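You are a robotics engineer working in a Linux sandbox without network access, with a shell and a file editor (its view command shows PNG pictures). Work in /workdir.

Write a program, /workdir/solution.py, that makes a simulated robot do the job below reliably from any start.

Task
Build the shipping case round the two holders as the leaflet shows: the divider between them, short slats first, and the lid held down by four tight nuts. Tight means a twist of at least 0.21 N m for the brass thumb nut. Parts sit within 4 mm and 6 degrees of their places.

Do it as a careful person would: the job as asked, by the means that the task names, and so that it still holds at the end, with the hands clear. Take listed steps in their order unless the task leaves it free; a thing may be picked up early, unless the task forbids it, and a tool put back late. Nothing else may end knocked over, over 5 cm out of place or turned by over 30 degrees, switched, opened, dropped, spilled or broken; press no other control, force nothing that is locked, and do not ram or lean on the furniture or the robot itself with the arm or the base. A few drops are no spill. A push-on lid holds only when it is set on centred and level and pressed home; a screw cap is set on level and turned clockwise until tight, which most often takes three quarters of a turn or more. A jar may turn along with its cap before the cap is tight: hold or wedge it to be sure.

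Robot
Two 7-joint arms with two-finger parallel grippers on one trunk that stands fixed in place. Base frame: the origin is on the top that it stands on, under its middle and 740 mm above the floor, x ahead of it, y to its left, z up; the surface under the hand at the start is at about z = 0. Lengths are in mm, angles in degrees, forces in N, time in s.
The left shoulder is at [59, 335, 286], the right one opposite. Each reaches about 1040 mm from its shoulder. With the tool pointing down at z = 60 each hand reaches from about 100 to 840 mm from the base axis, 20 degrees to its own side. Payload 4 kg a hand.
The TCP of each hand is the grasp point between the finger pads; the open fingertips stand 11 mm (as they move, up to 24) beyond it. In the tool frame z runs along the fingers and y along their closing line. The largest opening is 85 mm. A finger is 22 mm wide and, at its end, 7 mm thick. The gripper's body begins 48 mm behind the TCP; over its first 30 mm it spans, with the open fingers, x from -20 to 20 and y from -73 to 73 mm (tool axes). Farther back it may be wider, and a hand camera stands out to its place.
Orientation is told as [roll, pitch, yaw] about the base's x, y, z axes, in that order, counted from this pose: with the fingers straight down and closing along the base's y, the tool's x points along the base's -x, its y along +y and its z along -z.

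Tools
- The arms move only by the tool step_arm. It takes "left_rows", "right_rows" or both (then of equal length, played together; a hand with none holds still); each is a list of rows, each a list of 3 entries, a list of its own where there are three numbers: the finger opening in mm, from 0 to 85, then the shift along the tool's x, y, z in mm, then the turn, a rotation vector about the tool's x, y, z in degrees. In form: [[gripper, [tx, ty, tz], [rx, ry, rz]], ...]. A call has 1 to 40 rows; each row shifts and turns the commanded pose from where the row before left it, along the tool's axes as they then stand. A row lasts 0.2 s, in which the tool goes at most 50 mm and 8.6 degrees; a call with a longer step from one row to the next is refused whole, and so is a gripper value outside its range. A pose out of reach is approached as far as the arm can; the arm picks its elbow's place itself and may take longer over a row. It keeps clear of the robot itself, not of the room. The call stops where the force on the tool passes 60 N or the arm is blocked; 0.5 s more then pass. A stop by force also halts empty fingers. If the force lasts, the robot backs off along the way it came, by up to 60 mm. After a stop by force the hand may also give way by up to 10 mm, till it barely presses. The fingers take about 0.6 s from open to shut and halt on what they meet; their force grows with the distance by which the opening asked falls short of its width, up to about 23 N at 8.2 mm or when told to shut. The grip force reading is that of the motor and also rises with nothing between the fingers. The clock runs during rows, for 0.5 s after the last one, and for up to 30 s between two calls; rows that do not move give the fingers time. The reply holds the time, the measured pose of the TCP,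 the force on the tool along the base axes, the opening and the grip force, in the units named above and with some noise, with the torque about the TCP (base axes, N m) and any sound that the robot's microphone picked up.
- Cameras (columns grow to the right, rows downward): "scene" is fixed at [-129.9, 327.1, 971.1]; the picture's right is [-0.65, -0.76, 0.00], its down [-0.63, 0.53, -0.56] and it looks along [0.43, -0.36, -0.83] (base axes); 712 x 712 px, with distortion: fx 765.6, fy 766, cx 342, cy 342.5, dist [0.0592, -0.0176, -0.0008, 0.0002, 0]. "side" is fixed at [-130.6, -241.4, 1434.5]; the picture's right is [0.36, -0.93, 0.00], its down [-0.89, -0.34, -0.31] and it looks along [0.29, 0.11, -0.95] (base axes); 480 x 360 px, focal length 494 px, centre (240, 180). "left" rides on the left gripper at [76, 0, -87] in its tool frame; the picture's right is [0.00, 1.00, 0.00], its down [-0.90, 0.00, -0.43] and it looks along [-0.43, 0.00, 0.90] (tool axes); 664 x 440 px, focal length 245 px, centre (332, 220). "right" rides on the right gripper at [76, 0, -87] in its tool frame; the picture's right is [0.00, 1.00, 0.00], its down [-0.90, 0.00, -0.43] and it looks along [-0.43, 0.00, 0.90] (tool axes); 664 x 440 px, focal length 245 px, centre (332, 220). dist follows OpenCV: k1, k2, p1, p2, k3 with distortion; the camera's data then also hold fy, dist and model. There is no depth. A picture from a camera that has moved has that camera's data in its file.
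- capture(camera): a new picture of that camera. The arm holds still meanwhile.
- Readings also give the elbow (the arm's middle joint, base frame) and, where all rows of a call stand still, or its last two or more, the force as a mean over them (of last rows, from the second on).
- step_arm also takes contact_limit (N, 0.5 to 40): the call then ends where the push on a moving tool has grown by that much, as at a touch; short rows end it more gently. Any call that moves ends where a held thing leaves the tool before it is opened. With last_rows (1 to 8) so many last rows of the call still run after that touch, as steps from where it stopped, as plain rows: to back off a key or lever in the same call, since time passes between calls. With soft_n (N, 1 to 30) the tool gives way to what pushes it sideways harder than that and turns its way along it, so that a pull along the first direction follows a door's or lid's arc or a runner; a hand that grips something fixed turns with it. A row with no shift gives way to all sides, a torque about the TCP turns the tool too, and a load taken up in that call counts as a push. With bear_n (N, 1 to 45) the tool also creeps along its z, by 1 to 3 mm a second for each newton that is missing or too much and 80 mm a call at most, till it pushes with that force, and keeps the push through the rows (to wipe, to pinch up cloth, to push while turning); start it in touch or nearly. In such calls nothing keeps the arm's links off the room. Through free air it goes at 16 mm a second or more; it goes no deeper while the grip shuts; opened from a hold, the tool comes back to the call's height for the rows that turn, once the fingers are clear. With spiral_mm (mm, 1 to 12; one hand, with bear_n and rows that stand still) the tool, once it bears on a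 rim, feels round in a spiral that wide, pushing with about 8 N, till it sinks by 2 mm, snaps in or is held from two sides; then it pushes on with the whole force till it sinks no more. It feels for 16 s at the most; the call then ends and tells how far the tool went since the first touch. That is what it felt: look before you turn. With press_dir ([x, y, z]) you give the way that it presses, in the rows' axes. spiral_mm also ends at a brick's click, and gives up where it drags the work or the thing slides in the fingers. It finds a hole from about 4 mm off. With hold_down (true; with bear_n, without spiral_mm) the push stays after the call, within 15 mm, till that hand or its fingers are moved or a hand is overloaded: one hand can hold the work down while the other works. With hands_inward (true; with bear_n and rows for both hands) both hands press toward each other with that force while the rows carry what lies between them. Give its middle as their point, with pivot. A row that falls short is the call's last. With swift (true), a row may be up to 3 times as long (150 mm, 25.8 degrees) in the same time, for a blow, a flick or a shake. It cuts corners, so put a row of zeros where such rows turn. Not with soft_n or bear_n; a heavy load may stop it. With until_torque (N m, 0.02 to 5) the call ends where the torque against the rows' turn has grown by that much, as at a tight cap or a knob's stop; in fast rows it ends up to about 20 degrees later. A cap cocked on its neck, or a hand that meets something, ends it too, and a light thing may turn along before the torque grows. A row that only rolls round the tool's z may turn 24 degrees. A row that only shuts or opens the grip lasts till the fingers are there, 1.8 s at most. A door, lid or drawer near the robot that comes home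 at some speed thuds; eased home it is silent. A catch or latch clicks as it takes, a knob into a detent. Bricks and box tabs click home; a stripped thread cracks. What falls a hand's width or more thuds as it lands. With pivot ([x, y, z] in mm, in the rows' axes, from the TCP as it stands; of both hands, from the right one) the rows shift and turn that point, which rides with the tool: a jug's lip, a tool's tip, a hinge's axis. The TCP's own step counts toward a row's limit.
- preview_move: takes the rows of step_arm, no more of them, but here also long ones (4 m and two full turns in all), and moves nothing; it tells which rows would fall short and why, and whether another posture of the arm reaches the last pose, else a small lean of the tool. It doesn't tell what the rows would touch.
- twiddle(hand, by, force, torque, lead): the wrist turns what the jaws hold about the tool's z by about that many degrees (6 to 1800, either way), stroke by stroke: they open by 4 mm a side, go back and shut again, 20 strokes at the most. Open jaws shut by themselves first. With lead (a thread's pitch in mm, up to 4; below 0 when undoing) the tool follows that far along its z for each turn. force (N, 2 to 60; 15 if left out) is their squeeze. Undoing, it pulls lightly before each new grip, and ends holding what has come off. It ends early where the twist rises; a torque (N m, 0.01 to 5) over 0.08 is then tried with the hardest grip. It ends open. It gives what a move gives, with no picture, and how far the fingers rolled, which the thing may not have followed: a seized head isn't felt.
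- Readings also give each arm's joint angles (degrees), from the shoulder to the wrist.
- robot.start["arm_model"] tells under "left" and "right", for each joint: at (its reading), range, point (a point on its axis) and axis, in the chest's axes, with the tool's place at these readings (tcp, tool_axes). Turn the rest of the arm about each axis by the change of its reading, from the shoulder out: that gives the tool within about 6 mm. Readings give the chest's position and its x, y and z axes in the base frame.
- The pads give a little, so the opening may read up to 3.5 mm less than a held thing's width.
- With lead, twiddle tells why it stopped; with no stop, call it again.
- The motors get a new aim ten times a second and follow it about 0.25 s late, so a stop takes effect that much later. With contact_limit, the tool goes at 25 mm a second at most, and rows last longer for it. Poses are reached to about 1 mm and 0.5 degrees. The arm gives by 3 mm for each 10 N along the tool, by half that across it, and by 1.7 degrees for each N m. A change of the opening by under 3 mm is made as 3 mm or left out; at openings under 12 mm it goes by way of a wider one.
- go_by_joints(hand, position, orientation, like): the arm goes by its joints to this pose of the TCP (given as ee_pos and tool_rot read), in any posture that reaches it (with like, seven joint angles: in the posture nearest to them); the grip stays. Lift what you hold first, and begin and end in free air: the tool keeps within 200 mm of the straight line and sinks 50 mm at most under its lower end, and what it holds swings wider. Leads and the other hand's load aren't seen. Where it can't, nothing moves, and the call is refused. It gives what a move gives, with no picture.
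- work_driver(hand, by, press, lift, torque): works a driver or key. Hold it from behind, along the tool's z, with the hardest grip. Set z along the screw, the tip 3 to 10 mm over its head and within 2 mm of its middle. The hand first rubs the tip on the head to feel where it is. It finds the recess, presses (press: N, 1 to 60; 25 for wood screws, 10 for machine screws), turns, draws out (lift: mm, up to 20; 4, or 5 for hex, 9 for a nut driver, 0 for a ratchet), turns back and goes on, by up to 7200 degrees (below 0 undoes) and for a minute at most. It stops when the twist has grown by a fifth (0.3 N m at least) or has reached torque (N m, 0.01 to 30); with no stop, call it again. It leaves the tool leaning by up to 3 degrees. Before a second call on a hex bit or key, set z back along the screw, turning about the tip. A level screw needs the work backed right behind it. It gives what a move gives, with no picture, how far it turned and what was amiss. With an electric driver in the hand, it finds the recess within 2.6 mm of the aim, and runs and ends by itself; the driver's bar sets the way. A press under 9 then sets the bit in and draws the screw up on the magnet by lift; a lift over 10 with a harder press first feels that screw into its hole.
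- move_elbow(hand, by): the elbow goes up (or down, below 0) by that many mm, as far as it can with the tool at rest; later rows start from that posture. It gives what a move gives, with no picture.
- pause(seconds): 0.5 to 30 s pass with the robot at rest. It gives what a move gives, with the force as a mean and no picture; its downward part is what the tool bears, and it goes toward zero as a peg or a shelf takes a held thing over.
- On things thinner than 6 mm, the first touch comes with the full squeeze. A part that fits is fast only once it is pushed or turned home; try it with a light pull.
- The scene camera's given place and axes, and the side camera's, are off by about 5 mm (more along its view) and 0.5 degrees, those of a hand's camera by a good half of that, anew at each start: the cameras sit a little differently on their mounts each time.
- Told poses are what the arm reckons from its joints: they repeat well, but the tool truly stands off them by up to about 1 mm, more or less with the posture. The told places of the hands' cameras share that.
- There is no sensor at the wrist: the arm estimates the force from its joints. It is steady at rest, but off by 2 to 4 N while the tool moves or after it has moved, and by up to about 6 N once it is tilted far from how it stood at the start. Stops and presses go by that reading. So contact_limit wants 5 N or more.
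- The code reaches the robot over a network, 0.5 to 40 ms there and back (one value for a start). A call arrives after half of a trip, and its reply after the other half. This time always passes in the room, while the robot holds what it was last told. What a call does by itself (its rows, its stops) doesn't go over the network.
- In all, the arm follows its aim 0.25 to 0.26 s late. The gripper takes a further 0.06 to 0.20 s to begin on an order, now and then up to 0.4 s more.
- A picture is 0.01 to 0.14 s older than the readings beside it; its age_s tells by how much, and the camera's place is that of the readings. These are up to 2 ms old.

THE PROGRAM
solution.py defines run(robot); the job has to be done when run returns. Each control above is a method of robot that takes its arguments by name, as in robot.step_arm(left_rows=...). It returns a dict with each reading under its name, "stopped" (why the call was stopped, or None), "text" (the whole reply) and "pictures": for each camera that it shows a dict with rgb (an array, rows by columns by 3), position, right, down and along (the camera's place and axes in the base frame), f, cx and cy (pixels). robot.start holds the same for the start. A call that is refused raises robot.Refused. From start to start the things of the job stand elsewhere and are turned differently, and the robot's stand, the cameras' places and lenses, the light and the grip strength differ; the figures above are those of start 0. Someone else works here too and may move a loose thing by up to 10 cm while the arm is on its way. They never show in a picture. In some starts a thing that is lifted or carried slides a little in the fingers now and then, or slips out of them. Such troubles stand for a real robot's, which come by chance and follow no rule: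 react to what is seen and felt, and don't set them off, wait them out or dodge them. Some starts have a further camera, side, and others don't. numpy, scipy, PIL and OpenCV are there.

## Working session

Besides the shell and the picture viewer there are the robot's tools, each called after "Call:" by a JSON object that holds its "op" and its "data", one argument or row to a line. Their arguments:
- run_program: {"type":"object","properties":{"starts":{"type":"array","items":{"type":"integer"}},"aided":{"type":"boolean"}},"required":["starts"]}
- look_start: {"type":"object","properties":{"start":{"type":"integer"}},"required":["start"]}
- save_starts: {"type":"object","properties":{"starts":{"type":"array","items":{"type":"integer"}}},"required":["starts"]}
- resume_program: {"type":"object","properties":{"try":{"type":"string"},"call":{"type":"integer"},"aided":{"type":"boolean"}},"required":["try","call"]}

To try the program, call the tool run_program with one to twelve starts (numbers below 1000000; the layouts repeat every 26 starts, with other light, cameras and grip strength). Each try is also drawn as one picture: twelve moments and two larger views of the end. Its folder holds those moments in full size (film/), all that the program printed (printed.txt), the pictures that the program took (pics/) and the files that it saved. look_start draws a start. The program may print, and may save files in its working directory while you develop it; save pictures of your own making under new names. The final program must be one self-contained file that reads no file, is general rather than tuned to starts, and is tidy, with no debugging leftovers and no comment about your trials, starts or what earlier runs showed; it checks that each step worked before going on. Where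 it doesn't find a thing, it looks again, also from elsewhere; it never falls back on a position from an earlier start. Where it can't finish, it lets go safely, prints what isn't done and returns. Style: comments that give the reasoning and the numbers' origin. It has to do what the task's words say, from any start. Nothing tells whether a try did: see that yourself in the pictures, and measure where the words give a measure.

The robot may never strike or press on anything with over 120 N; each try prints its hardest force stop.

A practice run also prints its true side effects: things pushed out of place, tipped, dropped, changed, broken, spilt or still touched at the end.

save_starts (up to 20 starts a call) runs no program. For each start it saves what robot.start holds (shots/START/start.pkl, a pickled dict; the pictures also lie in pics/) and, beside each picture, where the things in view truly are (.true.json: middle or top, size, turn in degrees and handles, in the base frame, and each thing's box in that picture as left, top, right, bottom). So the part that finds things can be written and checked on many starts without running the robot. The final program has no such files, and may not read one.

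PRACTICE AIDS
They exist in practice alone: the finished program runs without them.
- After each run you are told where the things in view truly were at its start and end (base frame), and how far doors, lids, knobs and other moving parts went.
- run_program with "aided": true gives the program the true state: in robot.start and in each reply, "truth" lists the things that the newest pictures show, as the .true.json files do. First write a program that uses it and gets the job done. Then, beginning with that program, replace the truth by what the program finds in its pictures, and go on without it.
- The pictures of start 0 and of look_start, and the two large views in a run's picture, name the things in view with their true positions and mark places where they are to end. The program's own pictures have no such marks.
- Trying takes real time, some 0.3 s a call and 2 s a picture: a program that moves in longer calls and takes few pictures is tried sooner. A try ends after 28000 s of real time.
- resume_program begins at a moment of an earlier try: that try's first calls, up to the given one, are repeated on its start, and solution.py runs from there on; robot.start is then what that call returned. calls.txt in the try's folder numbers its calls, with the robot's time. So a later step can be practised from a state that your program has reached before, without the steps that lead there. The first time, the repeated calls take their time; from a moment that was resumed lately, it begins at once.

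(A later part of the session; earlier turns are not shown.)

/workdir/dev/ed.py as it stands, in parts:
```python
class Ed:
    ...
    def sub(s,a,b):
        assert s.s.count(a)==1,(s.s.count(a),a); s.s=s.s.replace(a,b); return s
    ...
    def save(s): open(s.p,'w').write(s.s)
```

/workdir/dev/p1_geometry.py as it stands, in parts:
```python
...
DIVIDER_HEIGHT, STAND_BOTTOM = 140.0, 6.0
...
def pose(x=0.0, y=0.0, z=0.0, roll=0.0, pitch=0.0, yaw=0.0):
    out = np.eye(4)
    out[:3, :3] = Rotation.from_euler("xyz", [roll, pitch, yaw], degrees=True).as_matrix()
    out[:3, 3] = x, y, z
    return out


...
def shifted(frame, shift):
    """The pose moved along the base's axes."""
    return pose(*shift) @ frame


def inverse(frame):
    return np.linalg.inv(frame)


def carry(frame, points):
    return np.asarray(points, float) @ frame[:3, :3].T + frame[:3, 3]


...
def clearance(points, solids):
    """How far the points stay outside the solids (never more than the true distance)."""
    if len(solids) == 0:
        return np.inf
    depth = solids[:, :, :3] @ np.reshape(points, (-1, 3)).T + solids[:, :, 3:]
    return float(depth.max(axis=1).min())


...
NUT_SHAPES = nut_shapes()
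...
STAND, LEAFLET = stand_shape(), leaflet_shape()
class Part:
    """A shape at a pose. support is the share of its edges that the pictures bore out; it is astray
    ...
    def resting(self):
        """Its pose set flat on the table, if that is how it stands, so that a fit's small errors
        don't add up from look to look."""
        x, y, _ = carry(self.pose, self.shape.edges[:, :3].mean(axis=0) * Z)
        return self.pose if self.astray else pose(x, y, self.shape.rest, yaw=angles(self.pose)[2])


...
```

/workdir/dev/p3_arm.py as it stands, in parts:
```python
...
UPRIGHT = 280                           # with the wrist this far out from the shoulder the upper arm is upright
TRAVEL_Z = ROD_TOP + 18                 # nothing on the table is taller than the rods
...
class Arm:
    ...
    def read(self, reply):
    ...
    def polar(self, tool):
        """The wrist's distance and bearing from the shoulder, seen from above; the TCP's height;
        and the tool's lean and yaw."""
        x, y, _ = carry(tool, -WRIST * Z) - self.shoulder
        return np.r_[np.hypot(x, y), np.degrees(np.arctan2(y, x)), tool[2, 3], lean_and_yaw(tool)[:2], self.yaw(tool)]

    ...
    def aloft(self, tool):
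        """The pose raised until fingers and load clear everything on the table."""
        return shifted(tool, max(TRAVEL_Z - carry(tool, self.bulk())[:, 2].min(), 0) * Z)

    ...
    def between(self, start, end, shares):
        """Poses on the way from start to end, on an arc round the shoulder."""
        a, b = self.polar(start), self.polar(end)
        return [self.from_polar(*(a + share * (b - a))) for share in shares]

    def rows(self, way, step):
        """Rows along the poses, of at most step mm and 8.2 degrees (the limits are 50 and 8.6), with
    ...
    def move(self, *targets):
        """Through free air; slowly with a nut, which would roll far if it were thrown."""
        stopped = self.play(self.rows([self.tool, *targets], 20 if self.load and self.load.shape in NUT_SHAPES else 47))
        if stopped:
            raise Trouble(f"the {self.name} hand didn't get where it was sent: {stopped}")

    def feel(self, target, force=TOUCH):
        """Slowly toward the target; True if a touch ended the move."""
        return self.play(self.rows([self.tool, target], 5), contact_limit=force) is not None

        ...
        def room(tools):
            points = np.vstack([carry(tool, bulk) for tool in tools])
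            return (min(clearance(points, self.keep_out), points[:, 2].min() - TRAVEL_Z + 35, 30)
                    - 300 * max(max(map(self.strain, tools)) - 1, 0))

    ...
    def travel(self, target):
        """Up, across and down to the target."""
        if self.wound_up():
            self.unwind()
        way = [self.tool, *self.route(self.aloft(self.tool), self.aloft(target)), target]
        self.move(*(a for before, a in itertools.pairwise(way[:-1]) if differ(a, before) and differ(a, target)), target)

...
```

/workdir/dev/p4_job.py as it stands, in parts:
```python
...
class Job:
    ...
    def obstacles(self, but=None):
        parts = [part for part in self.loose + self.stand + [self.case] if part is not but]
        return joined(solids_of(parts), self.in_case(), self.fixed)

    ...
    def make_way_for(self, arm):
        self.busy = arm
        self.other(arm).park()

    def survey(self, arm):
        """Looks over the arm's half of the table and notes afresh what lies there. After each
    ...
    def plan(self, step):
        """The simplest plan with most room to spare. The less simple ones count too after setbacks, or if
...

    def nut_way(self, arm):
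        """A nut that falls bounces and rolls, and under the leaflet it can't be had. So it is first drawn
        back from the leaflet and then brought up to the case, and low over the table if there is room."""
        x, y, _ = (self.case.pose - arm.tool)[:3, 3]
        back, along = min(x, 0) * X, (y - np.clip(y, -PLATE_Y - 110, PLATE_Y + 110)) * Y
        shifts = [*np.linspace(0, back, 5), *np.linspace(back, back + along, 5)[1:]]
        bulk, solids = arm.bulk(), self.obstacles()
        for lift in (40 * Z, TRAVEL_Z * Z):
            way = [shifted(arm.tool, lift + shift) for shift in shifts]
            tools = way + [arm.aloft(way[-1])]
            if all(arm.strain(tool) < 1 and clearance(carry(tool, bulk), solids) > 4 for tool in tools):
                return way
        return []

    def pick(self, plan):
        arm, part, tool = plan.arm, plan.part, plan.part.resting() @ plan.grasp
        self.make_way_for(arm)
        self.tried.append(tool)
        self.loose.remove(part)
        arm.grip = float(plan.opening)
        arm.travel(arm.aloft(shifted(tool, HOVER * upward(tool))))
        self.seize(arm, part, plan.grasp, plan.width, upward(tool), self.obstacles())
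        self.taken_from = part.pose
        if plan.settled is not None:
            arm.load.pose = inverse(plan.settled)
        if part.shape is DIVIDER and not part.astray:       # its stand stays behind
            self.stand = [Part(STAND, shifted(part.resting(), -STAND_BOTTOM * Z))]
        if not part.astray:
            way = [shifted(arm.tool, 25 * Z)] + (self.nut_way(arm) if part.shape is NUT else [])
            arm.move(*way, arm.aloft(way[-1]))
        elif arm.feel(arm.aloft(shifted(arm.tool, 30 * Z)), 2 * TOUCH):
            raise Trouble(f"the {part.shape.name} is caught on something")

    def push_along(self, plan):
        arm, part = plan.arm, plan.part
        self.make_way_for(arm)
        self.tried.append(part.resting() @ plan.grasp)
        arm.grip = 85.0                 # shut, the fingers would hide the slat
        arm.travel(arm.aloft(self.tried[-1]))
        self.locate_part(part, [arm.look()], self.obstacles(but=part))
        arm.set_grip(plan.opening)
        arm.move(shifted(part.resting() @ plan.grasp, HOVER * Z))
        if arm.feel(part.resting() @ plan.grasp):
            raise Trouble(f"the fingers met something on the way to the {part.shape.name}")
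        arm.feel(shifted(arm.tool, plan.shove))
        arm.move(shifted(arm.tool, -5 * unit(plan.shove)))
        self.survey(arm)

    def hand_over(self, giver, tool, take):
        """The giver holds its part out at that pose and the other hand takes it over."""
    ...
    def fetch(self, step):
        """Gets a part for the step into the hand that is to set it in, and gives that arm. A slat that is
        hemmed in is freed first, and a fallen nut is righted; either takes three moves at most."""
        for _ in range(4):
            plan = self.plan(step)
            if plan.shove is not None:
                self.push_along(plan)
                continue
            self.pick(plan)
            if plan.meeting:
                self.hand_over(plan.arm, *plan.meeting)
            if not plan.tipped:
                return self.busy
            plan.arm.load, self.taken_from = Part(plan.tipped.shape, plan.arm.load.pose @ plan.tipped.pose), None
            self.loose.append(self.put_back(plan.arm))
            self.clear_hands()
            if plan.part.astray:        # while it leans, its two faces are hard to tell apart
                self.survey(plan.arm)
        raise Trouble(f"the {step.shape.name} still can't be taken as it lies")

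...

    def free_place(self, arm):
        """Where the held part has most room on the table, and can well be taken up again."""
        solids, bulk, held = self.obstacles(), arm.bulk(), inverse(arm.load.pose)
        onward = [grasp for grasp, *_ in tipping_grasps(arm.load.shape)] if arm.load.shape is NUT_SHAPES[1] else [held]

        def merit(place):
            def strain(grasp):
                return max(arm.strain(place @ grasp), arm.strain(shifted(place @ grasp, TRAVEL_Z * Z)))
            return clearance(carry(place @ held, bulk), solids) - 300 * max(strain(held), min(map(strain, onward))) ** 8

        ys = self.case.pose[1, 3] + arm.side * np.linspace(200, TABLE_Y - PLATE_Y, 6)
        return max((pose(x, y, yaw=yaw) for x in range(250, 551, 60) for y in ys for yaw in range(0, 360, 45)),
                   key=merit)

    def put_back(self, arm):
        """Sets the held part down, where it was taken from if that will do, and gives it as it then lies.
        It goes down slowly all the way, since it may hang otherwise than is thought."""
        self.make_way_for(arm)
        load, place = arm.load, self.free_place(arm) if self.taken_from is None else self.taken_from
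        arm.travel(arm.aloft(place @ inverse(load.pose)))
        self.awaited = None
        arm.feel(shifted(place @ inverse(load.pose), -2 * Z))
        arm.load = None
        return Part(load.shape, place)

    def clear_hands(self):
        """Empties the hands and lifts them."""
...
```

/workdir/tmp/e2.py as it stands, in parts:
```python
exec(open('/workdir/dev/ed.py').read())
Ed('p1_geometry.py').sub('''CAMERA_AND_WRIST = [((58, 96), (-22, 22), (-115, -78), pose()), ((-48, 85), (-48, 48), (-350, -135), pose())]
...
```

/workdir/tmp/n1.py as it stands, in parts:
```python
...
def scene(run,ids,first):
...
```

```bash
cd /workdir && cat dev/build.py; echo ------; cat dev/tail.py; echo ------; for f in pics0.py e18m.py e18.py; do echo "## $f"; cat $(find dev tmp -name $f | head -1); done; cat tmp/mk18.py
```

```text
"""build.py [final | debug [RUN CALL] [exp=FILE]]"""
import sys, pickle, base64, glob
d='/workdir/dev/'
src=''.join(open(d+f).read() for f in ('p1_geometry.py','p2_vision.py','p3_arm.py','p4_job.py'))
args=[a for a in sys.argv[1:] if '=' not in a]; opts=dict(a.split('=') for a in sys.argv[1:] if '=' in a)
if args and args[0]=='debug':
    tail=open(d+'tail.py').read()
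    if len(args)>2:
        S=pickle.load(open(glob.glob('/workdir/runs/%03d_start%s/log.pkl'%(int(args[1].partition('_')[0]),args[1].partition('_')[2] or '*'))[0],'rb'))['states']; n=int(args[2])
        tail=tail.replace('_RESUME = None','_RESUME = %r'%base64.b64encode(pickle.dumps((n,S[n]))))
    if 'exp' in opts: tail=tail.replace('#EXPERIMENT',''.join(open(d+f).read() for f in opts['exp'].split(',')))
    src+=tail
open('/workdir/solution.py','w').write(src)
compile(src,'solution.py','exec'); print(len(src.split('\n')),'lines')
------


# ================================================================ debugging (dev builds only)
import pickle, time, traceback, os, base64
_LOG = open("log.txt", "w"); _FITS = []; _VIEWS = []; _T0 = time.time()
_SHAPES = {s.name: s for s in globals().values() if isinstance(s, Shape)}
_SHAPES.update(nut1=NUT_SHAPES[1], nut2=NUT_SHAPES[2]); _KEY = {id(s): k for k, s in _SHAPES.items()}
def _nm(s): return _KEY.get(id(s), s.name)
def _say(*a):
    print(*a, file=_LOG); _LOG.flush()
def _fmt(T, tool=False):
    return "(%.1f %.1f %.1f | %.1f %.1f %.1f)" % (*T[:3, 3], *angles(T @ DOWN if tool else T))

class _Proxy:
    def __init__(s, robot, n):
        s._r, s.n, s.start, s.Refused, s.t = robot, n, robot.start, robot.Refused, 0
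    def __getattr__(s, name):
        def call(**kw):
            s.n += 1; t0 = time.time()
            try: out = getattr(s._r, name)(**kw)
            except s.Refused as e: _say("#%d REFUSED %s" % (s.n, name), str(e)[:300]); raise
            if name in ("capture", "pause"): return out
            if name == "preview_move": _say("#%d preview" % s.n, out["text"][:600]); return out
            h = kw.get("hand") or ("left" if "left_rows" in kw else "right")
            s.t = out["time"]
            extra = [l for l in out["text"].split("\n") if l.startswith("heard") or (name != "step_arm" and not l.startswith(("left", "right", "chest", "time")))]
            _say("#%d t%.1f r%.1f %s %s" % (s.n, s.t, time.time() - t0, name, h), {k: (len(v) if k.endswith("rows") else np.round(v, 1).tolist() if isinstance(v, list) else v) for k, v in kw.items() if k != "hand"}, out[h + "_ee_pos"], out[h + "_tool_rot"],
                 "F", out[h + "_ft_force"], "M", out[h + "_moment"], "w", out[h + "_grip_width"], "g%.0f" % out[h + "_gripper_force"], "q", np.round(out[h + "_joint angles"]).astype(int).tolist(), (out["stopped"] or "")[:150], extra or "")
            return out
        return call

_look = Arm.look
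def _look2(self):
    v = _look(self); v.id = self.robot.n
    _VIEWS.append(dict(id=v.id, hand=self.name, told=v.told, holder=self.holder, mount=self.mount.copy(), opening=v.opening, load=v.load))
    return v
Arm.look = _look2
_fit = fit; _quiet = [0]; _steady = [0]
def fit(shape, guess, views, *a, **k):
    p = _fit(shape, guess, views, *a, **k)
    if not _quiet[0] and shape.name != "hole":
        inh = bool(np.allclose(views[0].tool, np.eye(4)))
        if inh and a[0] is STEADY: _steady[0] = len(_FITS)
        _FITS.append(dict(shape=_nm(shape), guess=guess, pose=p.pose, support=p.support, views=[v.id for v in views], in_hand=inh, a=a, k=k))
        if not (inh and a[0] is SLID and not np.allclose(guess, _FITS[_steady[0]]["guess"])): _say("   fit%d" % (len(_FITS) - 1), _nm(shape), "hand" if inh else "", [v.id for v in views], _fmt(p.pose), "moved", np.round(untwist(inverse(guess) @ p.pose), 1).tolist(), "s%.2f" % p.support)
    return p
_detect = detect
def detect(shape, *a, **k):
    _quiet[0] += 1; t = time.time()
    try: ps = _detect(shape, *a, **k)
    finally: _quiet[0] -= 1
    _say("   detect", shape[0].shape.name if shape else "nothing", "%.1fs" % (time.time() - t), *[_nm(p.shape)[3:4].strip("rgdi") + _fmt(p.pose) + "s%.2f" % p.support for p in ps])
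    return ps
_detect_astray = detect_astray
def detect_astray(shape, *a, **k):
    _quiet[0] += 1; t = time.time()
    try: ps = _detect_astray(shape, *a, **k)
    finally: _quiet[0] -= 1
    _say("   astray", shape.name, "%.1fs" % (time.time() - t), *[_fmt(p.pose) + "s%.2f" % p.support for p in ps])
    return ps
_plan = Job.plan
def _plan2(self, step):
    t = time.time(); p = _plan(self, step)
    _say("   plan %.1fs cost %.1f" % (time.time() - t, p.cost), p.arm.name, _nm(p.part.shape), "ASTRAY" if p.part.astray else "", _fmt(p.part.pose), "tool", _fmt(p.part.pose @ p.grasp, True), "w%.0f o%.0f" % (p.width, p.opening),
         "MEET " + _fmt(p.meeting[0], True) + _fmt(p.meeting[0] @ inverse(p.grasp if p.settled is None else p.settled) @ p.meeting[1], True) if p.meeting else "",
         "" if p.settled is None else "PRY", "" if p.shove is None else "SHOVE %s" % p.shove.round())
    return p
Job.plan = _plan2
_in_place = Job.in_place
def _in_place2(self, step, views, *a):
    _quiet[0] += len(views) > 1
    try: r = _in_place(self, step, views, *a)
    finally: _quiet[0] -= len(views) > 1
    if len(views) > 1: _say("   in_place", step.shape.name, r)
    return r
Job.in_place = _in_place2
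_calibrate = calibrate
def calibrate(views):
    m = _calibrate(views); _say("   calibrate", np.round(m[0], 2), m[1]); return m
_find_case = Job.find_case
def _find_case2(self, views):
    _quiet[0] += 1
    try: _find_case(self, views)
    finally: _quiet[0] -= 1
    _say("   case", _fmt(self.case.pose), "s%.2f" % self.case.support)
Job.find_case = _find_case2
_misfit = Job.misfit
def _misfit2(self, *a):
    m = _misfit(self, *a); _say("   misfit %.2f" % m[0], np.round(m[1], 1)); return m
Job.misfit = _misfit2
_ll = Job.locate_load
def _ll2(self, arm):
    v = _ll(arm)
    if not np.allclose(arm.load.pose, _FITS[_steady[0]]["pose"]): _say("   SLID to", _fmt(arm.load.pose), "s%.2f" % arm.load.support)
    return v
Job.locate_load = _ll2
_tinit = Trouble.__init__
def _tinit2(self, *a):
    _tinit(self, *a); _say("!! TROUBLE", *a)
Trouble.__init__ = _tinit2

def _pp(p): return p and (p.shape.name, p.pose, p.support)
def _up(p): return p and Part(_SHAPES[p[0]], p[1], p[2])
class _P(pickle.Pickler):
    def persistent_id(s, o):
        if isinstance(o, Shape): return "S" + _nm(o)
        if isinstance(o, _Proxy): return "robot"
    def reducer_override(s, o):
        if type(o).__name__ in ("Job", "Arm", "Part", "Step", "Tightening", "Centring") and not isinstance(o, type): return (dict, (), None, None, iter([("__c", type(o).__name__), *[kv for kv in vars(o).items() if kv[0] != "mishaps"]]))
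        return NotImplemented
def _dump(job):
    import io; f = io.BytesIO(); _P(f).dump(job); return f.getvalue()
def _restore(robot, data):
    import io
    class U(pickle.Unpickler):
        def persistent_load(s, k): return robot if k == "robot" else _SHAPES[k[1:]]
    memo = {}
    def build(o):
        if isinstance(o, list): return [build(x) for x in o]
        if isinstance(o, dict) and "__c" in o:
            if id(o) not in memo:
                c = globals()[o["__c"]]; memo[id(o)] = n = c.__new__(c); vars(n).update({k: build(v) for k, v in o.items() if k != "__c"})
            return memo[id(o)]
        return o
    raw = U(io.BytesIO(data)).load(); job = build(raw); job.setbacks = 0
    if robot:
        job.mishaps = (Trouble, robot.Refused)
        for arm in job.arms: arm.read(robot.start)
    return job
_STATES = {}
def _mark(job, what):
    n = job.arms[0].robot.n; _STATES[n] = _dump(job)
    _say("== call %d real %.0fs:" % (n, time.time() - _T0), what)
def _marked(name):
    f = getattr(Job, name)
    def g(self, *a, **k):
        _mark(self, "%s, %d steps left, next %s" % (name, len(self.steps), getattr(self.steps[0].shape, "name", "tighten") if self.steps else "")); return f(self, *a, **k)
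    setattr(Job, name, g)
for _n in ("put_in", "survey", "insert", "tighten", "hand_over", "centre"):
    if hasattr(Job, _n): _marked(_n)

_RESUME = None
def experiment(job): job.run()
#EXPERIMENT
def run(robot):
    job = None
    try:
        if _RESUME:
            n, d = pickle.loads(base64.b64decode(_RESUME)); proxy = _Proxy(robot, n); job = _restore(proxy, d)
        else:
            proxy = _Proxy(robot, 0); job = Job(proxy)
        experiment(job)
    except Exception:
        traceback.print_exc(); _say(traceback.format_exc())
    finally:
        if job: _mark(job, "end")
        pickle.dump(dict(fits=_FITS, views=_VIEWS, states=_STATES), open("log.pkl", "wb"))
        print("end: real %.0f s, robot %.0f s, %d calls, %d steps left" % (time.time() - _T0, proxy.t, proxy.n, len(job.steps)))
------
## pics0.py
# practice only: a resumed start has no pictures
_ainit = Arm.__init__
def _ainit2(self, robot, name):
    if name not in robot.start["pictures"]: robot.start["pictures"][name] = robot._r.capture(camera=name)["pictures"][name]
    _ainit(self, robot, name)
Arm.__init__ = _ainit2
## e18m.py
_MOUNTS = {'left': [0.8412551652992066, -0.1725269655249726, -0.6499590773193191, -0.025901103538622728, -0.18922749260463603, 0.17168905574588858], 'right': [0.8749802546041654, -0.9456146872339821, -1.3553563088270426, -0.32244549441812015, -0.15659798188946922, -0.03374126969775684]}
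_SEED = 1
## e18.py
# practice only: nuts let go beside things
def experiment(job):
    rng = np.random.default_rng(_SEED)
    for arm in job.arms: arm.mount, arm.calibrated = np.array(_MOUNTS[arm.name]), True
    for st in job.steps[:17]: job.finish(st)
    job.stand = [Part(STAND, pose(600, 580))]
    job.steps = [s for s in job.steps if s.shape]
    kinds = ["end", "stand", "front", "stand", "end", "foot", "wall", "stand", "front", "end", "column", "stand"]
    insert, plan, last = Job.insert, Job.plan, []
    def plan2(self, step):
        every = self.lying(NUT)
        if last:
            want = sorted(every, key=lambda p: -min(apart(p.pose, q) for q in last[0]))[:1] if len(every) == 4 else []
        else:
            want = sorted(every, key=lambda p: -p.pose[1, 3])[:1]
            last.append([p.pose for p in every if p not in want])
        self.lying = lambda shape: want
        try: return plan(self, step)
        finally: del self.lying
    def drop(self, arm, step):
        if not kinds: raise KeyboardInterrupt
        kind, c = kinds.pop(0), self.case.resting()
        for _ in range(3000):
            s = self.stand[0].resting() @ pose(yaw=rng.choice([90, 270]))
            face = {"end": c @ pose(rng.uniform(-60, 50), 118, yaw=90), "front": c @ pose(-77, rng.uniform(0, 100), yaw=180),
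                    "stand": s @ pose(17, rng.uniform(-20, 20)), "foot": c @ pose(94, rng.uniform(150, 200), yaw=180),
                    "wall": pose(650, rng.uniform(330, 450), yaw=180), "column": pose(115, 335, yaw=0)}[kind]
            lean = rng.uniform(25, 60)
            tool = face @ pose(rng.uniform(17, 22), 0, rng.uniform(15, 70), pitch=lean) @ pose(yaw=rng.choice([0, 180])) @ DOWN @ pose(z=-18)
            if max(arm.strain(tool), arm.strain(arm.aloft(tool))) < .97 and clearance(np.vstack([carry(shifted(tool, h * Z), hand_points(40)) for h in (0, 60, 120)]), self.obstacles()) > 2: break
        else: raise Trouble("no place for " + kind)
        arm.travel(shifted(tool, 20 * Z)); arm.feel(tool); arm.load = None; arm.set_grip(38)
        arm.slipped_at = arm.tool[:2, 3]; self.tried = []; self.setbacks = 0
        raise Trouble("LET GO at the %s, lean %.0f, height %.0f, time %.0f" % (kind, lean, tool[2, 3], arm.robot.t))
    Job.insert, Job.plan = drop, plan2
    try: job.run()
    except KeyboardInterrupt: job.clear_hands(); print("all fetched")
exec(open('/workdir/dev/raw.py').read())
st=int(sys.argv[1]); R=Raw('066_start%d'%st)
rid=[i for i in R.ids if 'right' in R.files[i]][:6]; first=R.view(rid[0]).eye
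later=[i for i in R.ids[12:] if 'right' in R.files[i] and np.linalg.norm(np.array(json.load(open(R.dir+R.files[i]+'.json'))['position'])-first)<10]
L=[l.split() for l in open(R.dir+'../calls.txt')]; caps=[int(l[0]) for l in L if l[-1]=='capture']
print(later,'call',caps[R.ids.index(later[0])-1])
open('/workdir/dev/e18m.py','w').write('_MOUNTS = %r\n_SEED = %d\n'%({h:m.tolist() for h,m in R.mounts.items()},int(sys.argv[2])))
```

```bash
cd /workdir && sed -n '745,1020p' solution.py
```

```text
    rolls = np.array([pose(roll=roll) for roll in np.arange(0, 360, np.degrees(8 / girth))])
    guesses, fits = [], []
    for ends, spine in itertools.product(strays, shape.spines):
        frames = np.vstack([line_frame(*seen) @ rolls @ inverse(line_frame(*own))
                            for seen in (ends, ends[::-1]) for own in (spine, spine[::-1])])
        points, along, first, second = (rows[:, k:k + 3] @ frames[:, :3, :3].transpose(0, 2, 1) for k in (0, 3, 6, 9))
        points += frames[:, None, :3, 3]
        total, shown = 0, 1
        for view in views:
            sight = unit(view.eye - points)
            facing = np.maximum((first * sight).sum(2), (second * sight).sum(2)) > GRAZING
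            total, shown = total + (edge_strength(view, points, along) * facing).sum(1), shown + facing.sum(1)
        score = total / shown * (points[..., 2].min(axis=1) > -5)
        guesses += [(score[k], frames[k]) for k in np.argsort(-score)[:2]]
    for _, frame in sorted(guesses, key=lambda guess: -guess[0]):
        inner = carry(frame, shape.inner)
        new = all(np.linalg.norm(carry(part.pose, shape.inner).mean(0) - inner.mean(0)) > 5 for part in fits)
        if new and clearance(inner, solids) > -2.5 and len(fits) < 12 + 6 * count:
            for reaches in ((5, 4, 2.5, 1.5), (4, 2.5, 1.5, 1.5)):
                part = fit(shape, frame, views, (8,) * 6, solids, reaches)
                frame = part.pose
            fits.append(Part(shape, frame @ shape.flip if frame[2, 2] < 0 else frame, part.support + leniency, True))
    return clearest(fits, views, count, solids, -2)       # it may lean on something


def holes_in(view, z):
    """Middles of the dark round holes in the faces that lie z above the table."""
    xs, ys = np.arange(60.0, 560), np.arange(-700.0, 700)
    pixels = view.plane(xs, ys, z)
    sharp = np.linalg.norm(np.gradient(pixels, axis=1), axis=2) > 0.45      # a hole spans 4 pixels or more
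    red = sample(view.image[..., 0], pixels)
    radius = np.hypot(*np.mgrid[-8:9, -8:9])
    core = cv2.filter2D(red, -1, (radius < 3.3) / np.sum(radius < 3.3))
    collar = cv2.erode(cv2.GaussianBlur(red, (0, 0), 0.8), ((radius > 6.6) & (radius < 7.6)).astype(np.uint8))
    contrast = (collar - core) / (collar + 20) * (sharp & view.within(pixels, 12))
    hole = Shape("hole", [ring(0, 0, 0, HOLE_RADIUS, 24)])
    fits = [fit(hole, pose(xs[i], ys[j], z), [view], (5, 5, 0.01, 0.01, 0.01, 0.01), reaches=(2, 1.5))
            for j, i in zip(*np.nonzero((contrast == ndimage.maximum_filter(contrast, 11)) & (contrast > 0.25)))]
    return [part.pose[:3, 3] for part in fits if part.support > 0.85]


def calibrate(views):
    """The correction of a hand camera's told pose that makes the slats' and the lid's holes
    stand still from view to view. Also gives how many sightings agree with it."""
    sightings = [(k, place) for k, view in enumerate(views) for place in holes_in(view, SLAT_HEIGHT)]
    holes, used = [], set()
    for _, place in sightings:          # no two holes are nearer than 30 mm to each other
        near = [n for n, (_, other) in enumerate(sightings) if n not in used and np.linalg.norm(other - place) < 17]
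        if len({sightings[n][0] for n in near}) == len(near) >= 3:
            used.update(near)
            holes.append([sightings[n] for n in near])
    if len(holes) < 4:
        return np.zeros(6), 0
    which = np.array([(n, k) for n, seen in enumerate(holes) for k, _ in seen])
    pixels = np.array([views[k].project(place) for seen in holes for k, place in seen])
    told = np.array([view.told for view in views])
    # The unknowns are the mount's shift and turn and the holes' places, each with a prior.
    prior = np.r_[np.zeros(6), np.ravel([seen[0][1] for seen in holes])]
    spread = np.r_[5, 5, 8, 0.5, 0.5, 0.5, np.full(3 * len(holes), 50.0)]

    def errors(values):
        cameras = inverse(told @ twist(values[:6]))[which[:, 1]]
        local = np.einsum("nij,nj->ni", cameras[:, :3, :3], values[6:].reshape(-1, 3)[which[:, 0]]) + cameras[:, :3, 3]
        return np.r_[np.ravel(local[:, :2] / local[:, 2:] * views[0].focal + views[0].centre - pixels),
                     0.3 * (values - prior) / spread]

    values = prior.copy()
    for scales in ((10, 5, 2, 1), (3, 1.5, 0.8, 0.8)):
        for scale in scales:
            error = errors(values)
            slopes = np.array([(errors(values + 1e-3 * axis) - error) / 1e-3 for axis in np.eye(len(values))]).T
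            weight = 1 / (1 + (error / scale) ** 2)
            weight[pixels.size:] = 1
            values -= np.linalg.solve(slopes.T * weight @ slopes, slopes.T * weight @ error)
        # Now it is plain which holes are the lid's. Their known heights fix the mount along its view.
        prior[8::3] = np.where(values[8::3] > (SLAT_HEIGHT + LID_THICKNESS) / 2, SLAT_HEIGHT, LID_THICKNESS)
        spread[8::3] = 0.2
    return values[:6], int(np.sum(np.abs(errors(values)[:pixels.size]).reshape(-1, 2).max(axis=1) < 0.8))




# ---------------------------------------------------------------- moving

DOWN = pose(pitch=180)                  # the tool's axes at roll, pitch and yaw zero
UPPER_ARM, FOREARM, WRIST = 421.0, 314.0, 310.0     # from the arm model; the last one ends at the TCP
UPRIGHT = 280                           # with the wrist this far out from the shoulder the upper arm is upright
TRAVEL_Z = ROD_TOP + 18                 # nothing on the table is taller than the rods
TOUCH = 8                               # N; the force reading is off by up to 4 N in motion


def lean_and_yaw(tool):
    """The tool's turn from straight down as a lean about a level axis (x, y) and then a yaw.
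    Unlike roll and pitch, this stays well defined when the tool lies level."""
    x, y, z = (tool @ DOWN)[2, :3]
    lean = unit([y, -x, 0]) * np.degrees(np.arccos(np.clip(z, -1, 1)))
    level = tool @ DOWN @ twist(np.r_[0, 0, 0, -lean])
    return np.r_[lean[:2], np.degrees(np.arctan2(level[1, 0], level[0, 0]))]


class Trouble(Exception):
    """A step didn't go as planned. It may be tried again after a new look."""


class Arm:
    """One hand: where it is, what it holds, and how to move it and look with it."""

    def __init__(self, robot, name):
        self.robot, self.name, self.side = robot, name, 1 if name == "left" else -1
        start = robot.start
        self.shoulder = np.add(start["chest position"], start["arm_model"][name]["point"][1])
        self.grip, self.idle_twist = float(np.clip(start[name + "_grip_width"], 0, 85)), 0.0
        self.read(start)
        self.holder = inverse(self.tool) @ camera_pose(start["pictures"][name])
        self.mount, self.calibrated = np.zeros(6), False
        self.load = None                # the part in the fingers, with its pose in the tool frame
        self.slipped_at = None          # where a part fell from them that hasn't been found yet
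        self.keep_out = joined()        # the solids that stand higher than the rods

    def read(self, reply):
        self.tool = pose(*reply[self.name + "_ee_pos"], *reply[self.name + "_tool_rot"]) @ DOWN
        self.opening, self.joints = reply[self.name + "_grip_width"], reply[self.name + "_joint angles"]
        # The twist against a clockwise turn. Its zero wanders, so it is averaged while the fingers are open.
        reading = -float(np.dot(reply[self.name + "_moment"], self.tool[:3, 2]))
        if self.grip > 0:
            self.idle_twist += (reading - self.idle_twist) / 5
        self.twist = reading - self.idle_twist

    def look(self):
        """A picture is up to 0.14 s older than the camera's told place, so the arm is left to settle first."""
        self.read(self.robot.pause(seconds=0.5))
        picture = self.robot.capture(camera=self.name)["pictures"][self.name]
        return View(picture, self.holder, self.mount, self.opening, self.load.solids() if self.load else ())

    # ---- what the arm can reach

    def middle_yaw(self, tool):
        """The middle of the last joint's range lies 140 degrees round from the arm's own direction."""
        x, y, _ = carry(tool, -WRIST * Z) - self.shoulder
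        return np.degrees(np.arctan2(y, x)) + 140 * self.side

    def yaw(self, tool):
        """The tool's yaw, counted within that range, so that no move winds past the joint's stop."""
        middle = self.middle_yaw(tool)
        return middle + (lean_and_yaw(tool)[2] - middle + 180) % 360 - 180

    def polar(self, tool):
        """The wrist's distance and bearing from the shoulder, seen from above; the TCP's height;
        and the tool's lean and yaw."""
        x, y, _ = carry(tool, -WRIST * Z) - self.shoulder
        return np.r_[np.hypot(x, y), np.degrees(np.arctan2(y, x)), tool[2, 3], lean_and_yaw(tool)[:2], self.yaw(tool)]

    def from_polar(self, distance, bearing, z, roll, pitch, yaw):
        tool = pose(z=z, yaw=yaw) @ twist([0, 0, 0, roll, pitch, 0]) @ DOWN
        wrist = self.shoulder + carry(pose(yaw=bearing), distance * X)
        return shifted(tool, (wrist + WRIST * tool[:3, 2]) * (1, 1, 0))

    def strain(self, tool):
        """How near the pose is to the joints' limits; it is in reach below 1. The elbow's range
        keeps the wrist 243 to 734 mm from the shoulder, and the wrist bends by up to 117 degrees."""
        line = carry(tool, -WRIST * Z) - self.shoulder
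        length, out = np.linalg.norm(line), unit(line)
        cosine = np.clip((FOREARM ** 2 + length ** 2 - UPPER_ARM ** 2) / (2 * FOREARM * length), -1, 1)
        forearm = out * cosine - unit(Z - out[2] * out) * np.sqrt(1 - cosine ** 2)
        bend = np.degrees(np.arccos(forearm @ tool[:3, 2]))
        return max(abs(length - 488) / 236, bend / 112, abs(self.yaw(tool) - self.middle_yaw(tool)) / 176)

    def bulk(self):
        """Points on the hand and its load, in the tool frame."""
        points = hand_points(round(self.opening))
        if self.load is None:
            return points
        shape = self.load.shape
        return np.vstack([points, carry(self.load.pose, np.vstack([shape.feet, shape.edges[::3, :3]]))])

    def aloft(self, tool):
        """The pose raised until fingers and load clear everything on the table."""
        return shifted(tool, max(TRAVEL_Z - carry(tool, self.bulk())[:, 2].min(), 0) * Z)

    # ---- rows

    def between(self, start, end, shares):
        """Poses on the way from start to end, on an arc round the shoulder."""
        a, b = self.polar(start), self.polar(end)
        return [self.from_polar(*(a + share * (b - a))) for share in shares]

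    def rows(self, way, step):
        """Rows along the poses, of at most step mm and 8.2 degrees (the limits are 50 and 8.6), with
        a half step at each end for a gentle start and stop."""
        rows = []
        for start, end in itertools.pairwise(way):
            marks = self.between(start, end, np.arange(9) / 8)
            eighths = [untwist(inverse(a) @ b) for a, b in itertools.pairwise(marks)]
            count = int(np.ceil(8 * (np.linalg.norm(np.reshape(eighths, (8, 2, 3)), axis=2) / (step, 8.2)).max()))
            shares = [0, 1] if count < 2 else np.clip((np.arange(count + 2) - 0.5) / count, 0, 1)
            for a, b in itertools.pairwise(self.between(start, end, shares)):
                row = untwist(inverse(a) @ b)
                rows.append([self.grip, row[:3].tolist(), row[3:].tolist()])
        return rows

    def send(self, rows, **options):
        for first in range(0, len(rows), 40):
            reply = self.robot.step_arm(**{self.name + "_rows": rows[first:first + 40]}, **options)
            self.read(reply)
            if self.load and self.opening < self.load.shape.width - 4:
                name, self.load, self.slipped_at = self.load.shape.name, None, self.tool[:2, 3]
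                raise Trouble(f"the {name} slipped out of the fingers")
            if reply["stopped"]:
                return reply["stopped"]
        return None

    def play(self, rows, **options):
        """Plays the rows; gives the reason if the tool didn't get to their end. Rows are always
        counted from the measured pose, so the joints' lag doesn't add up from move to move."""
        aim = functools.reduce(np.matmul, (twist(np.r_[shift, turn]) for _, shift, turn in rows), self.tool)
        stopped = self.send(rows, **options)
        miss = untwist(inverse(aim) @ self.tool)
        if stopped or (np.linalg.norm(miss[:3]) < 10 and np.linalg.norm(miss[3:]) < 3):
            return stopped
        self.send(self.rows([aim, self.tool], 47))      # only a stop calls the commanded pose back by itself
        return "out of reach"

    # ---- moves

    def move(self, *targets):
        """Through free air; slowly with a nut, which would roll far if it were thrown."""
        stopped = self.play(self.rows([self.tool, *targets], 20 if self.load and self.load.shape in NUT_SHAPES else 47))
        if stopped:
            raise Trouble(f"the {self.name} hand didn't get where it was sent: {stopped}")

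    def feel(self, target, force=TOUCH):
        """Slowly toward the target; True if a touch ended the move."""
        return self.play(self.rows([self.tool, target], 5), contact_limit=force) is not None

        self.grip = float(opening)
        self.play([[self.grip, [0, 0, 0], [0, 0, 0]]])

    def roll(self, turn, lead=0.0, **options):
        """Turns the tool about its own z, following a thread of that lead; True if it was stopped."""
        count = int(abs(turn) // 23.9) + 1
        return self.play([[self.grip, [0, 0, lead * turn / 360 / count], [0, 0, turn / count]]] * count,
                         **options) is not None

    def route(self, start, end):
        """The way between two raised poses. A turn made with the upper arm upright winds the shoulder up,
        and swings the load against the arm's column. So wide turns are made farther out, if there is room.
        A leaning tool swings wide as it turns; where that has no room, it is set straight for the turn."""
        a, b = self.polar(start), self.polar(end)
        ways = [[start, end]] if np.abs(a - b)[[1, 5]].max() < 30 else []
        for kept, distance, lift in itertools.product((1, 0), UPRIGHT + np.array([150, 100, 50]), (0, 70, 140)):
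            turn = [self.from_polar(max(kept * out, distance), bearing, z + lift, kept * roll, kept * pitch, yaw)
                    for out, bearing, z, roll, pitch, yaw in (a, b)]
            ways.append([start, *turn, end])
        bulk = self.bulk()

        def room(tools):
            points = np.vstack([carry(tool, bulk) for tool in tools])
            return (min(clearance(points, self.keep_out), points[:, 2].min() - TRAVEL_Z + 35, 30)
                    - 300 * max(max(map(self.strain, tools)) - 1, 0))

        enough, rooms = room([start, end]) - 3, []
        for way in ways:
            legs = itertools.pairwise(way)
            rooms.append(room([tool for leg in legs for tool in self.between(*leg, np.arange(16) / 16)]))
            if rooms[-1] > enough:
                break
        return ways[np.argmax(rooms)]

    def travel(self, target):
        """Up, across and down to the target."""
        if self.wound_up():
            self.unwind()
        way = [self.tool, *self.route(self.aloft(self.tool), self.aloft(target)), target]
        self.move(*(a for before, a in itertools.pairwise(way[:-1]) if differ(a, before) and differ(a, target)), target)
```

```bash
cd /workdir && ls runs | cut -d_ -f1 | uniq -c | tr '\n' ' '; echo; ls keep; for d in runs/0{45,46,47,48,49,50,51,52,53,54,55,56,57,66,70}_*; do [ -f $d/printed.txt ] && { n=$(grep -c "nut slipped" $d/printed.txt); o=$(grep "slipped" $d/printed.txt | grep -vc nut); nd=$(grep -c "Not done" $d/printed.txt); [ $((n+o+nd)) -gt 0 ] && echo "$(basename $d) nut=$n other=$o fail=$nd"; }; done; head -3 dev/e1[0-9].py | grep -v "^$" | cut -c1-150
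```

```text
      1 003       1 004       1 005       1 006       1 007       1 008       1 009       1 010       1 011       1 012       1 013       1 014       1 015       1 016       6 017       2 018       4 019       8 020       4 021       4 022       8 023       4 024      12 025       1 026       1 027       4 028       8 029       1 030       1 031       4 032       2 033       1 034       1 035      12 036      12 037      12 038       8 039       8 040       1 041       1 042       2 043       1 044       1 045      12 046       1 047       1 048       1 049       1 050       1 051       1 052      12 053      12 056      12 057      12 066       1 067       1 068       1 069      12 070 
042_start31
046_start136
046_start138
046_start142
046_start144
053_start148
053_start154
053_start156
057_start174
057_start178
066_start189
066_start194
070_start198
046_start136 nut=4 other=0 fail=0
046_start139 nut=0 other=1 fail=0
046_start142 nut=1 other=0 fail=1
046_start144 nut=1 other=1 fail=0
053_start149 nut=1 other=0 fail=0
053_start154 nut=0 other=1 fail=1
053_start156 nut=0 other=2 fail=1
053_start157 nut=1 other=0 fail=0
053_start158 nut=0 other=1 fail=0
056_start165 nut=1 other=0 fail=0
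056_start168 nut=0 other=1 fail=0
057_start173 nut=1 other=0 fail=0
057_start174 nut=0 other=1 fail=0
057_start178 nut=0 other=3 fail=0
057_start182 nut=0 other=2 fail=0
066_start184 nut=0 other=3 fail=0
066_start187 nut=1 other=2 fail=0
066_start188 nut=2 other=3 fail=0
066_start189 nut=1 other=2 fail=1
066_start190 nut=0 other=1 fail=0
066_start191 nut=2 other=1 fail=0
066_start194 nut=1 other=1 fail=1
066_start195 nut=1 other=1 fail=0
070_start196 nut=0 other=1 fail=0
070_start198 nut=4 other=1 fail=1
070_start206 nut=2 other=1 fail=0
070_start207 nut=0 other=1 fail=0
==> dev/e10.py <==
def DROP(shape, n): return int(_rng.choice([2, 3, 4, 5, 7, 8, 9, 10, 12, 14])) if n == 1 else None
def experiment(job):
    _seed(job)
==> dev/e11.py <==
def experiment(job):
    while len(job.steps) > 9 and job.setbacks < 4: job.attempt()
    job.clear_hands()
==> dev/e12.py <==
def experiment(job):
    while len(job.steps) > 17 and job.setbacks < 4: job.attempt()
    job.clear_hands()
==> dev/e13.py <==
# practice only: lays the divider flat and tries to pinch it across a corner
def experiment(job):
    job.survey(job.arms[0]); job.survey(job.arms[1])
==> dev/e14.py <==
def experiment(job):
    for arm in job.arms:
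        job.make_way_for(arm)
==> dev/e15.py <==
# practice only: goes on from the slip of the last nut
def experiment(job):
    for st in job.steps[:22]: job.finish(st)
==> dev/e16.py <==
# practice only: the divider and its centring, measured again by the other hand
_do = Job.divider_offset
def _do2(self, arm, seat):
==> dev/e17.py <==
# practice only: narrow picks and a push
def experiment(job):
    for arm in job.arms: job.survey(arm)
==> dev/e18.py <==
# practice only: nuts let go beside things
def experiment(job):
    rng = np.random.default_rng(_SEED)
```

```bash
cd /workdir && cat dev/ed.py && cat > tmp/edit71.py <<'EOF'
exec(open('/workdir/dev/ed.py').read())
e=Ed('p4_job.py')
e.sub('''    def nut_way(self, arm):
''','''    def can_pass(self, arm, tools):
        """Whether the hand and its load have reach and room at all these poses."""
        bulk, solids = arm.bulk(), self.obstacles()
        return all(arm.strain(tool) < 1 and clearance(carry(tool, bulk), solids) > 4 for tool in tools)

    def nut_way(self, arm):
''')
e.sub('''        bulk, solids = arm.bulk(), self.obstacles()
        for lift in (40 * Z, TRAVEL_Z * Z):
            way = [shifted(arm.tool, lift + shift) for shift in shifts]
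            tools = way + [arm.aloft(way[-1])]
            if all(arm.strain(tool) < 1 and clearance(carry(tool, bulk), solids) > 4 for tool in tools):
                return way
''','''        for lift in (40 * Z, TRAVEL_Z * Z):
            way = [shifted(arm.tool, lift + shift) for shift in shifts]
            if self.can_pass(arm, way + [arm.aloft(way[-1])]):
                return way
''')
e.sub('''            self.stand = [Part(STAND, shifted(part.resting(), -STAND_BOTTOM * Z))]
        if not part.astray:
''','''            self.stand = [Part(STAND, shifted(part.resting(), -STAND_BOTTOM * Z))]

    def lift(self, arm, part):
        """Raises the part just picked over all else."""
        if not part.astray:
''')
e.sub('''    def push_along(self, plan):
''','''    def tip(self, plan):
        """Sets the nut just picked down in its new lie. A fall from high up could send it off the table,
        so it is kept just over that, if it can get to a good place so without a wide turn."""
        arm = plan.arm
        arm.load, self.taken_from = Part(plan.tipped.shape, arm.load.pose @ plan.tipped.pose), None
        for place in self.free_places(arm):
            way = [shifted(tool, 30 * Z) for tool in (arm.tool, place @ inverse(arm.load.pose))]
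            if arm.turns_freely(*way) and self.can_pass(arm, arm.between(*way, np.linspace(0, 1, 25))):
                arm.move(*way)
                self.loose.append(self.set_down(arm, place))
                break
        else:
            self.lift(arm, plan.part)
            self.loose.append(self.put_back(arm))
        self.clear_hands()
        if plan.part.astray:            # while it leans, its two faces are hard to tell apart
            self.survey(arm)

    def push_along(self, plan):
''')
e.sub('''            self.pick(plan)
            if plan.meeting:
                self.hand_over(plan.arm, *plan.meeting)
            if not plan.tipped:
                return self.busy
            plan.arm.load, self.taken_from = Part(plan.tipped.shape, plan.arm.load.pose @ plan.tipped.pose), None
            self.loose.append(self.put_back(plan.arm))
            self.clear_hands()
            if plan.part.astray:        # while it leans, its two faces are hard to tell apart
                self.survey(plan.arm)
''','''            self.pick(plan)
            if plan.tipped:
                self.tip(plan)
                continue
            self.lift(plan.arm, plan.part)
            if plan.meeting:
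                self.hand_over(plan.arm, *plan.meeting)
            return self.busy
''')
e.sub('''    def free_place(self, arm):
        """Where the held part has most room on the table, and can well be taken up again."""
''','''    def free_places(self, arm):
        """Where the held part has most room on the table, and can well be taken up again; the best place first."""
''')
e.sub('''        return max((pose(x, y, yaw=yaw) for x in range(250, 551, 60) for y in ys for yaw in range(0, 360, 45)),
                   key=merit)

    def put_back(self, arm):
        """Sets the held part down, where it was taken from if that will do, and gives it as it then lies.
        It goes down slowly all the way, since it may hang otherwise than is thought."""
        self.make_way_for(arm)
        load, place = arm.load, self.free_place(arm) if self.taken_from is None else self.taken_from
        arm.travel(arm.aloft(place @ inverse(load.pose)))
        self.awaited = None
        arm.feel(shifted(place @ inverse(load.pose), -2 * Z))
        arm.load = None
        return Part(load.shape, place)
''','''        places = [pose(x, y, yaw=yaw) for x in range(250, 551, 60) for y in ys for yaw in range(0, 360, 45)]
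        return sorted(places, key=merit, reverse=True)[:len(places) // 4]

    @staticmethod
    def set_down(arm, place):
        """Lowers the held part to that place, slowly, since it may hang otherwise than is thought;
        gives it as it then lies."""
        arm.feel(shifted(place @ inverse(arm.load.pose), -2 * Z))
        shape, arm.load = arm.load.shape, None
        return Part(shape, place)

    def put_back(self, arm):
        """Carries the held part to where it was taken from, or else to a free place, and sets it down."""
        self.make_way_for(arm)
        place = self.free_places(arm)[0] if self.taken_from is None else self.taken_from
        arm.travel(arm.aloft(place @ inverse(arm.load.pose)))
        self.awaited = None
        return self.set_down(arm, place)
''')
e.save()
e=Ed('p3_arm.py')
e.sub('''    def route(self, start, end):
        """The way between two raised poses. A turn made with the upper arm upright winds the shoulder up,
        and swings the load against the arm's column. So wide turns are made farther out, if there is room.
        A leaning tool swings wide as it turns; where that has no room, it is set straight for the turn."""
''','''    def turns_freely(self, start, end):
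        """A wide turn with the upper arm upright winds the shoulder up, and swings the load against the arm's column."""
        a, b = self.polar(start), self.polar(end)
        return np.abs(a - b)[[1, 5]].max() < 30 or min(a[0], b[0]) > UPRIGHT + 50

    def route(self, start, end):
        """The way between two raised poses. Wide turns are made well away from the shoulder, if there is room.
        A leaning tool swings wide as it turns; where that has no room, it is set straight for the turn."""
''')
e.save()
EOF
python3 tmp/edit71.py && python3 dev/build.py && cat dev/lab.py | head -20 && cat > tmp/n5.py <<'EOF'
exec(open('/workdir/tmp/n1.py').read().split("if __name__")[0])
R,job,vs,d=scene('070_start198',[1288,1291,1294,1297,1300,1304],0)
rng=np.random.default_rng(int(sys.argv[1]) if len(sys.argv)>1 else 0)
stats=collections.Counter()
for n in range(40):
    while True:
        x,y=rng.uniform(130,600),rng.uniform(-620,450)
        if clearance([x,y,10],job.obstacles())>25 and not (x>480 and abs(y+110)<230): break
    k=rng.integers(1,3); job.loose=[Part(NUT_SHAPES[k],pose(x,y,0,yaw=rng.uniform(0,360)))]; out='%3d %4d k%d:'%(x,y,k)
    for _ in range(4):
        try: p=job.plan(job.steps[0])
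        except Trouble as t: out+=' NONE'; stats['none']+=1; break
        if not p.tipped: out+=' take %.1f'%p.cost; break
        arm=p.arm; arm.tool=p.part.pose@p.grasp; arm.opening=26; arm.load=Part(p.tipped.shape,inverse(p.grasp)@p.tipped.pose)
        t0=time.time(); places=job.free_places(arm)
        for i,place in enumerate(places):
            way=[shifted(t,30*Z) for t in (arm.tool,place@inverse(arm.load.pose))]
            if arm.turns_freely(*way) and job.can_pass(arm,arm.between(*way,np.linspace(0,1,25))):
                a,b=arm.polar(way[0]),arm.polar(way[1]); arm.grip=0
                T=np.array([t[:3,3] for t in arm.between(*way,np.linspace(0,1,25))])
                out+=' [c%.1f LOW #%d r%d>%d db%d dyaw%d rows%d len%d to %d,%d %.1fs]'%(p.cost,i,a[0],b[0],b[1]-a[1],b[5]-a[5],len(arm.rows(way,20)),np.linalg.norm(np.diff(T,axis=0),axis=1).sum(),*place[:2,3],time.time()-t0); stats['low']+=1; break
        else: place=places[0]; out+=' [c%.1f HIGH r%d]'%(p.cost,arm.polar(arm.tool)[0]); stats['high']+=1
        job.loose=[Part(arm.load.shape,place)]; arm.load=None
    print(out)
print(stats)
EOF
timeout 550 python3 tmp/n5.py
```

```text
class Ed:
    def __init__(s,p): s.p='/workdir/dev/'+p; s.s=open(s.p).read()
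    def sub(s,a,b):
        assert s.s.count(a)==1,(s.s.count(a),a); s.s=s.s.replace(a,b); return s
    def between(s,a,b,new):
        i=s.s.index(a); j=s.s.index(b,i) if b else len(s.s); s.s=s.s[:i]+new+s.s[j:]; return s
    def save(s): open(s.p,'w').write(s.s)
2028 lines
"""offline helpers: R=Run(8); R.view(id), R.show([fit numbers])"""
import pickle,glob,json,sys,time
exec(''.join(open('/workdir/dev/'+f).read() for f in ('p1_geometry.py','p2_vision.py','p3_arm.py','p4_job.py')))
np.set_printoptions(suppress=True,precision=2,linewidth=200)
SH={s.name:s for s in list(globals().values()) if isinstance(s,Shape)}
SH.update(nut1=NUT_SHAPES[1],nut2=NUT_SHAPES[2])
def fmt(T): return "(%.1f %.1f %.1f | %.1f %.1f %.1f)" % (*T[:3, 3], *angles(T))
class Run:
    def __init__(s,n):
        n,_,st=str(n).partition('_'); s.dir=glob.glob(f'/workdir/runs/{int(n):03d}_start'+(st or '*'))[0]; d=pickle.load(open(s.dir+'/log.pkl','rb'))
        s.fits,s.states=d['fits'],d['states']; s.views={v['id']:v for v in d['views']}
        s.mounts={}
        for v in d['views']: s.mounts[v['hand']]=v['mount']
        s.files=sorted(glob.glob(s.dir+'/pics/*.png'),key=lambda f:int(f.split('/')[-1].split('_')[0]))
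        s.files=[f for f in s.files if not f.split('/')[-1].startswith('000')][-len(s.views):]
        s.file=dict(zip(sorted(s.views),s.files))
    def view(s,i,mount=None):
        v=s.views[i]; T=v['told']
        pic=dict(rgb=cv2.imread(s.file[i])[...,::-1],f=245.,cx=332.,cy=220.,position=T[:3,3],right=T[:3,0],down=T[:3,1],along=T[:3,2])
        w=View(pic,v['holder'],s.mounts[v['hand']] if mount is None else mount,v['opening'],v['load']); w.id=i; w.rgb=pic['rgb']; return w
```

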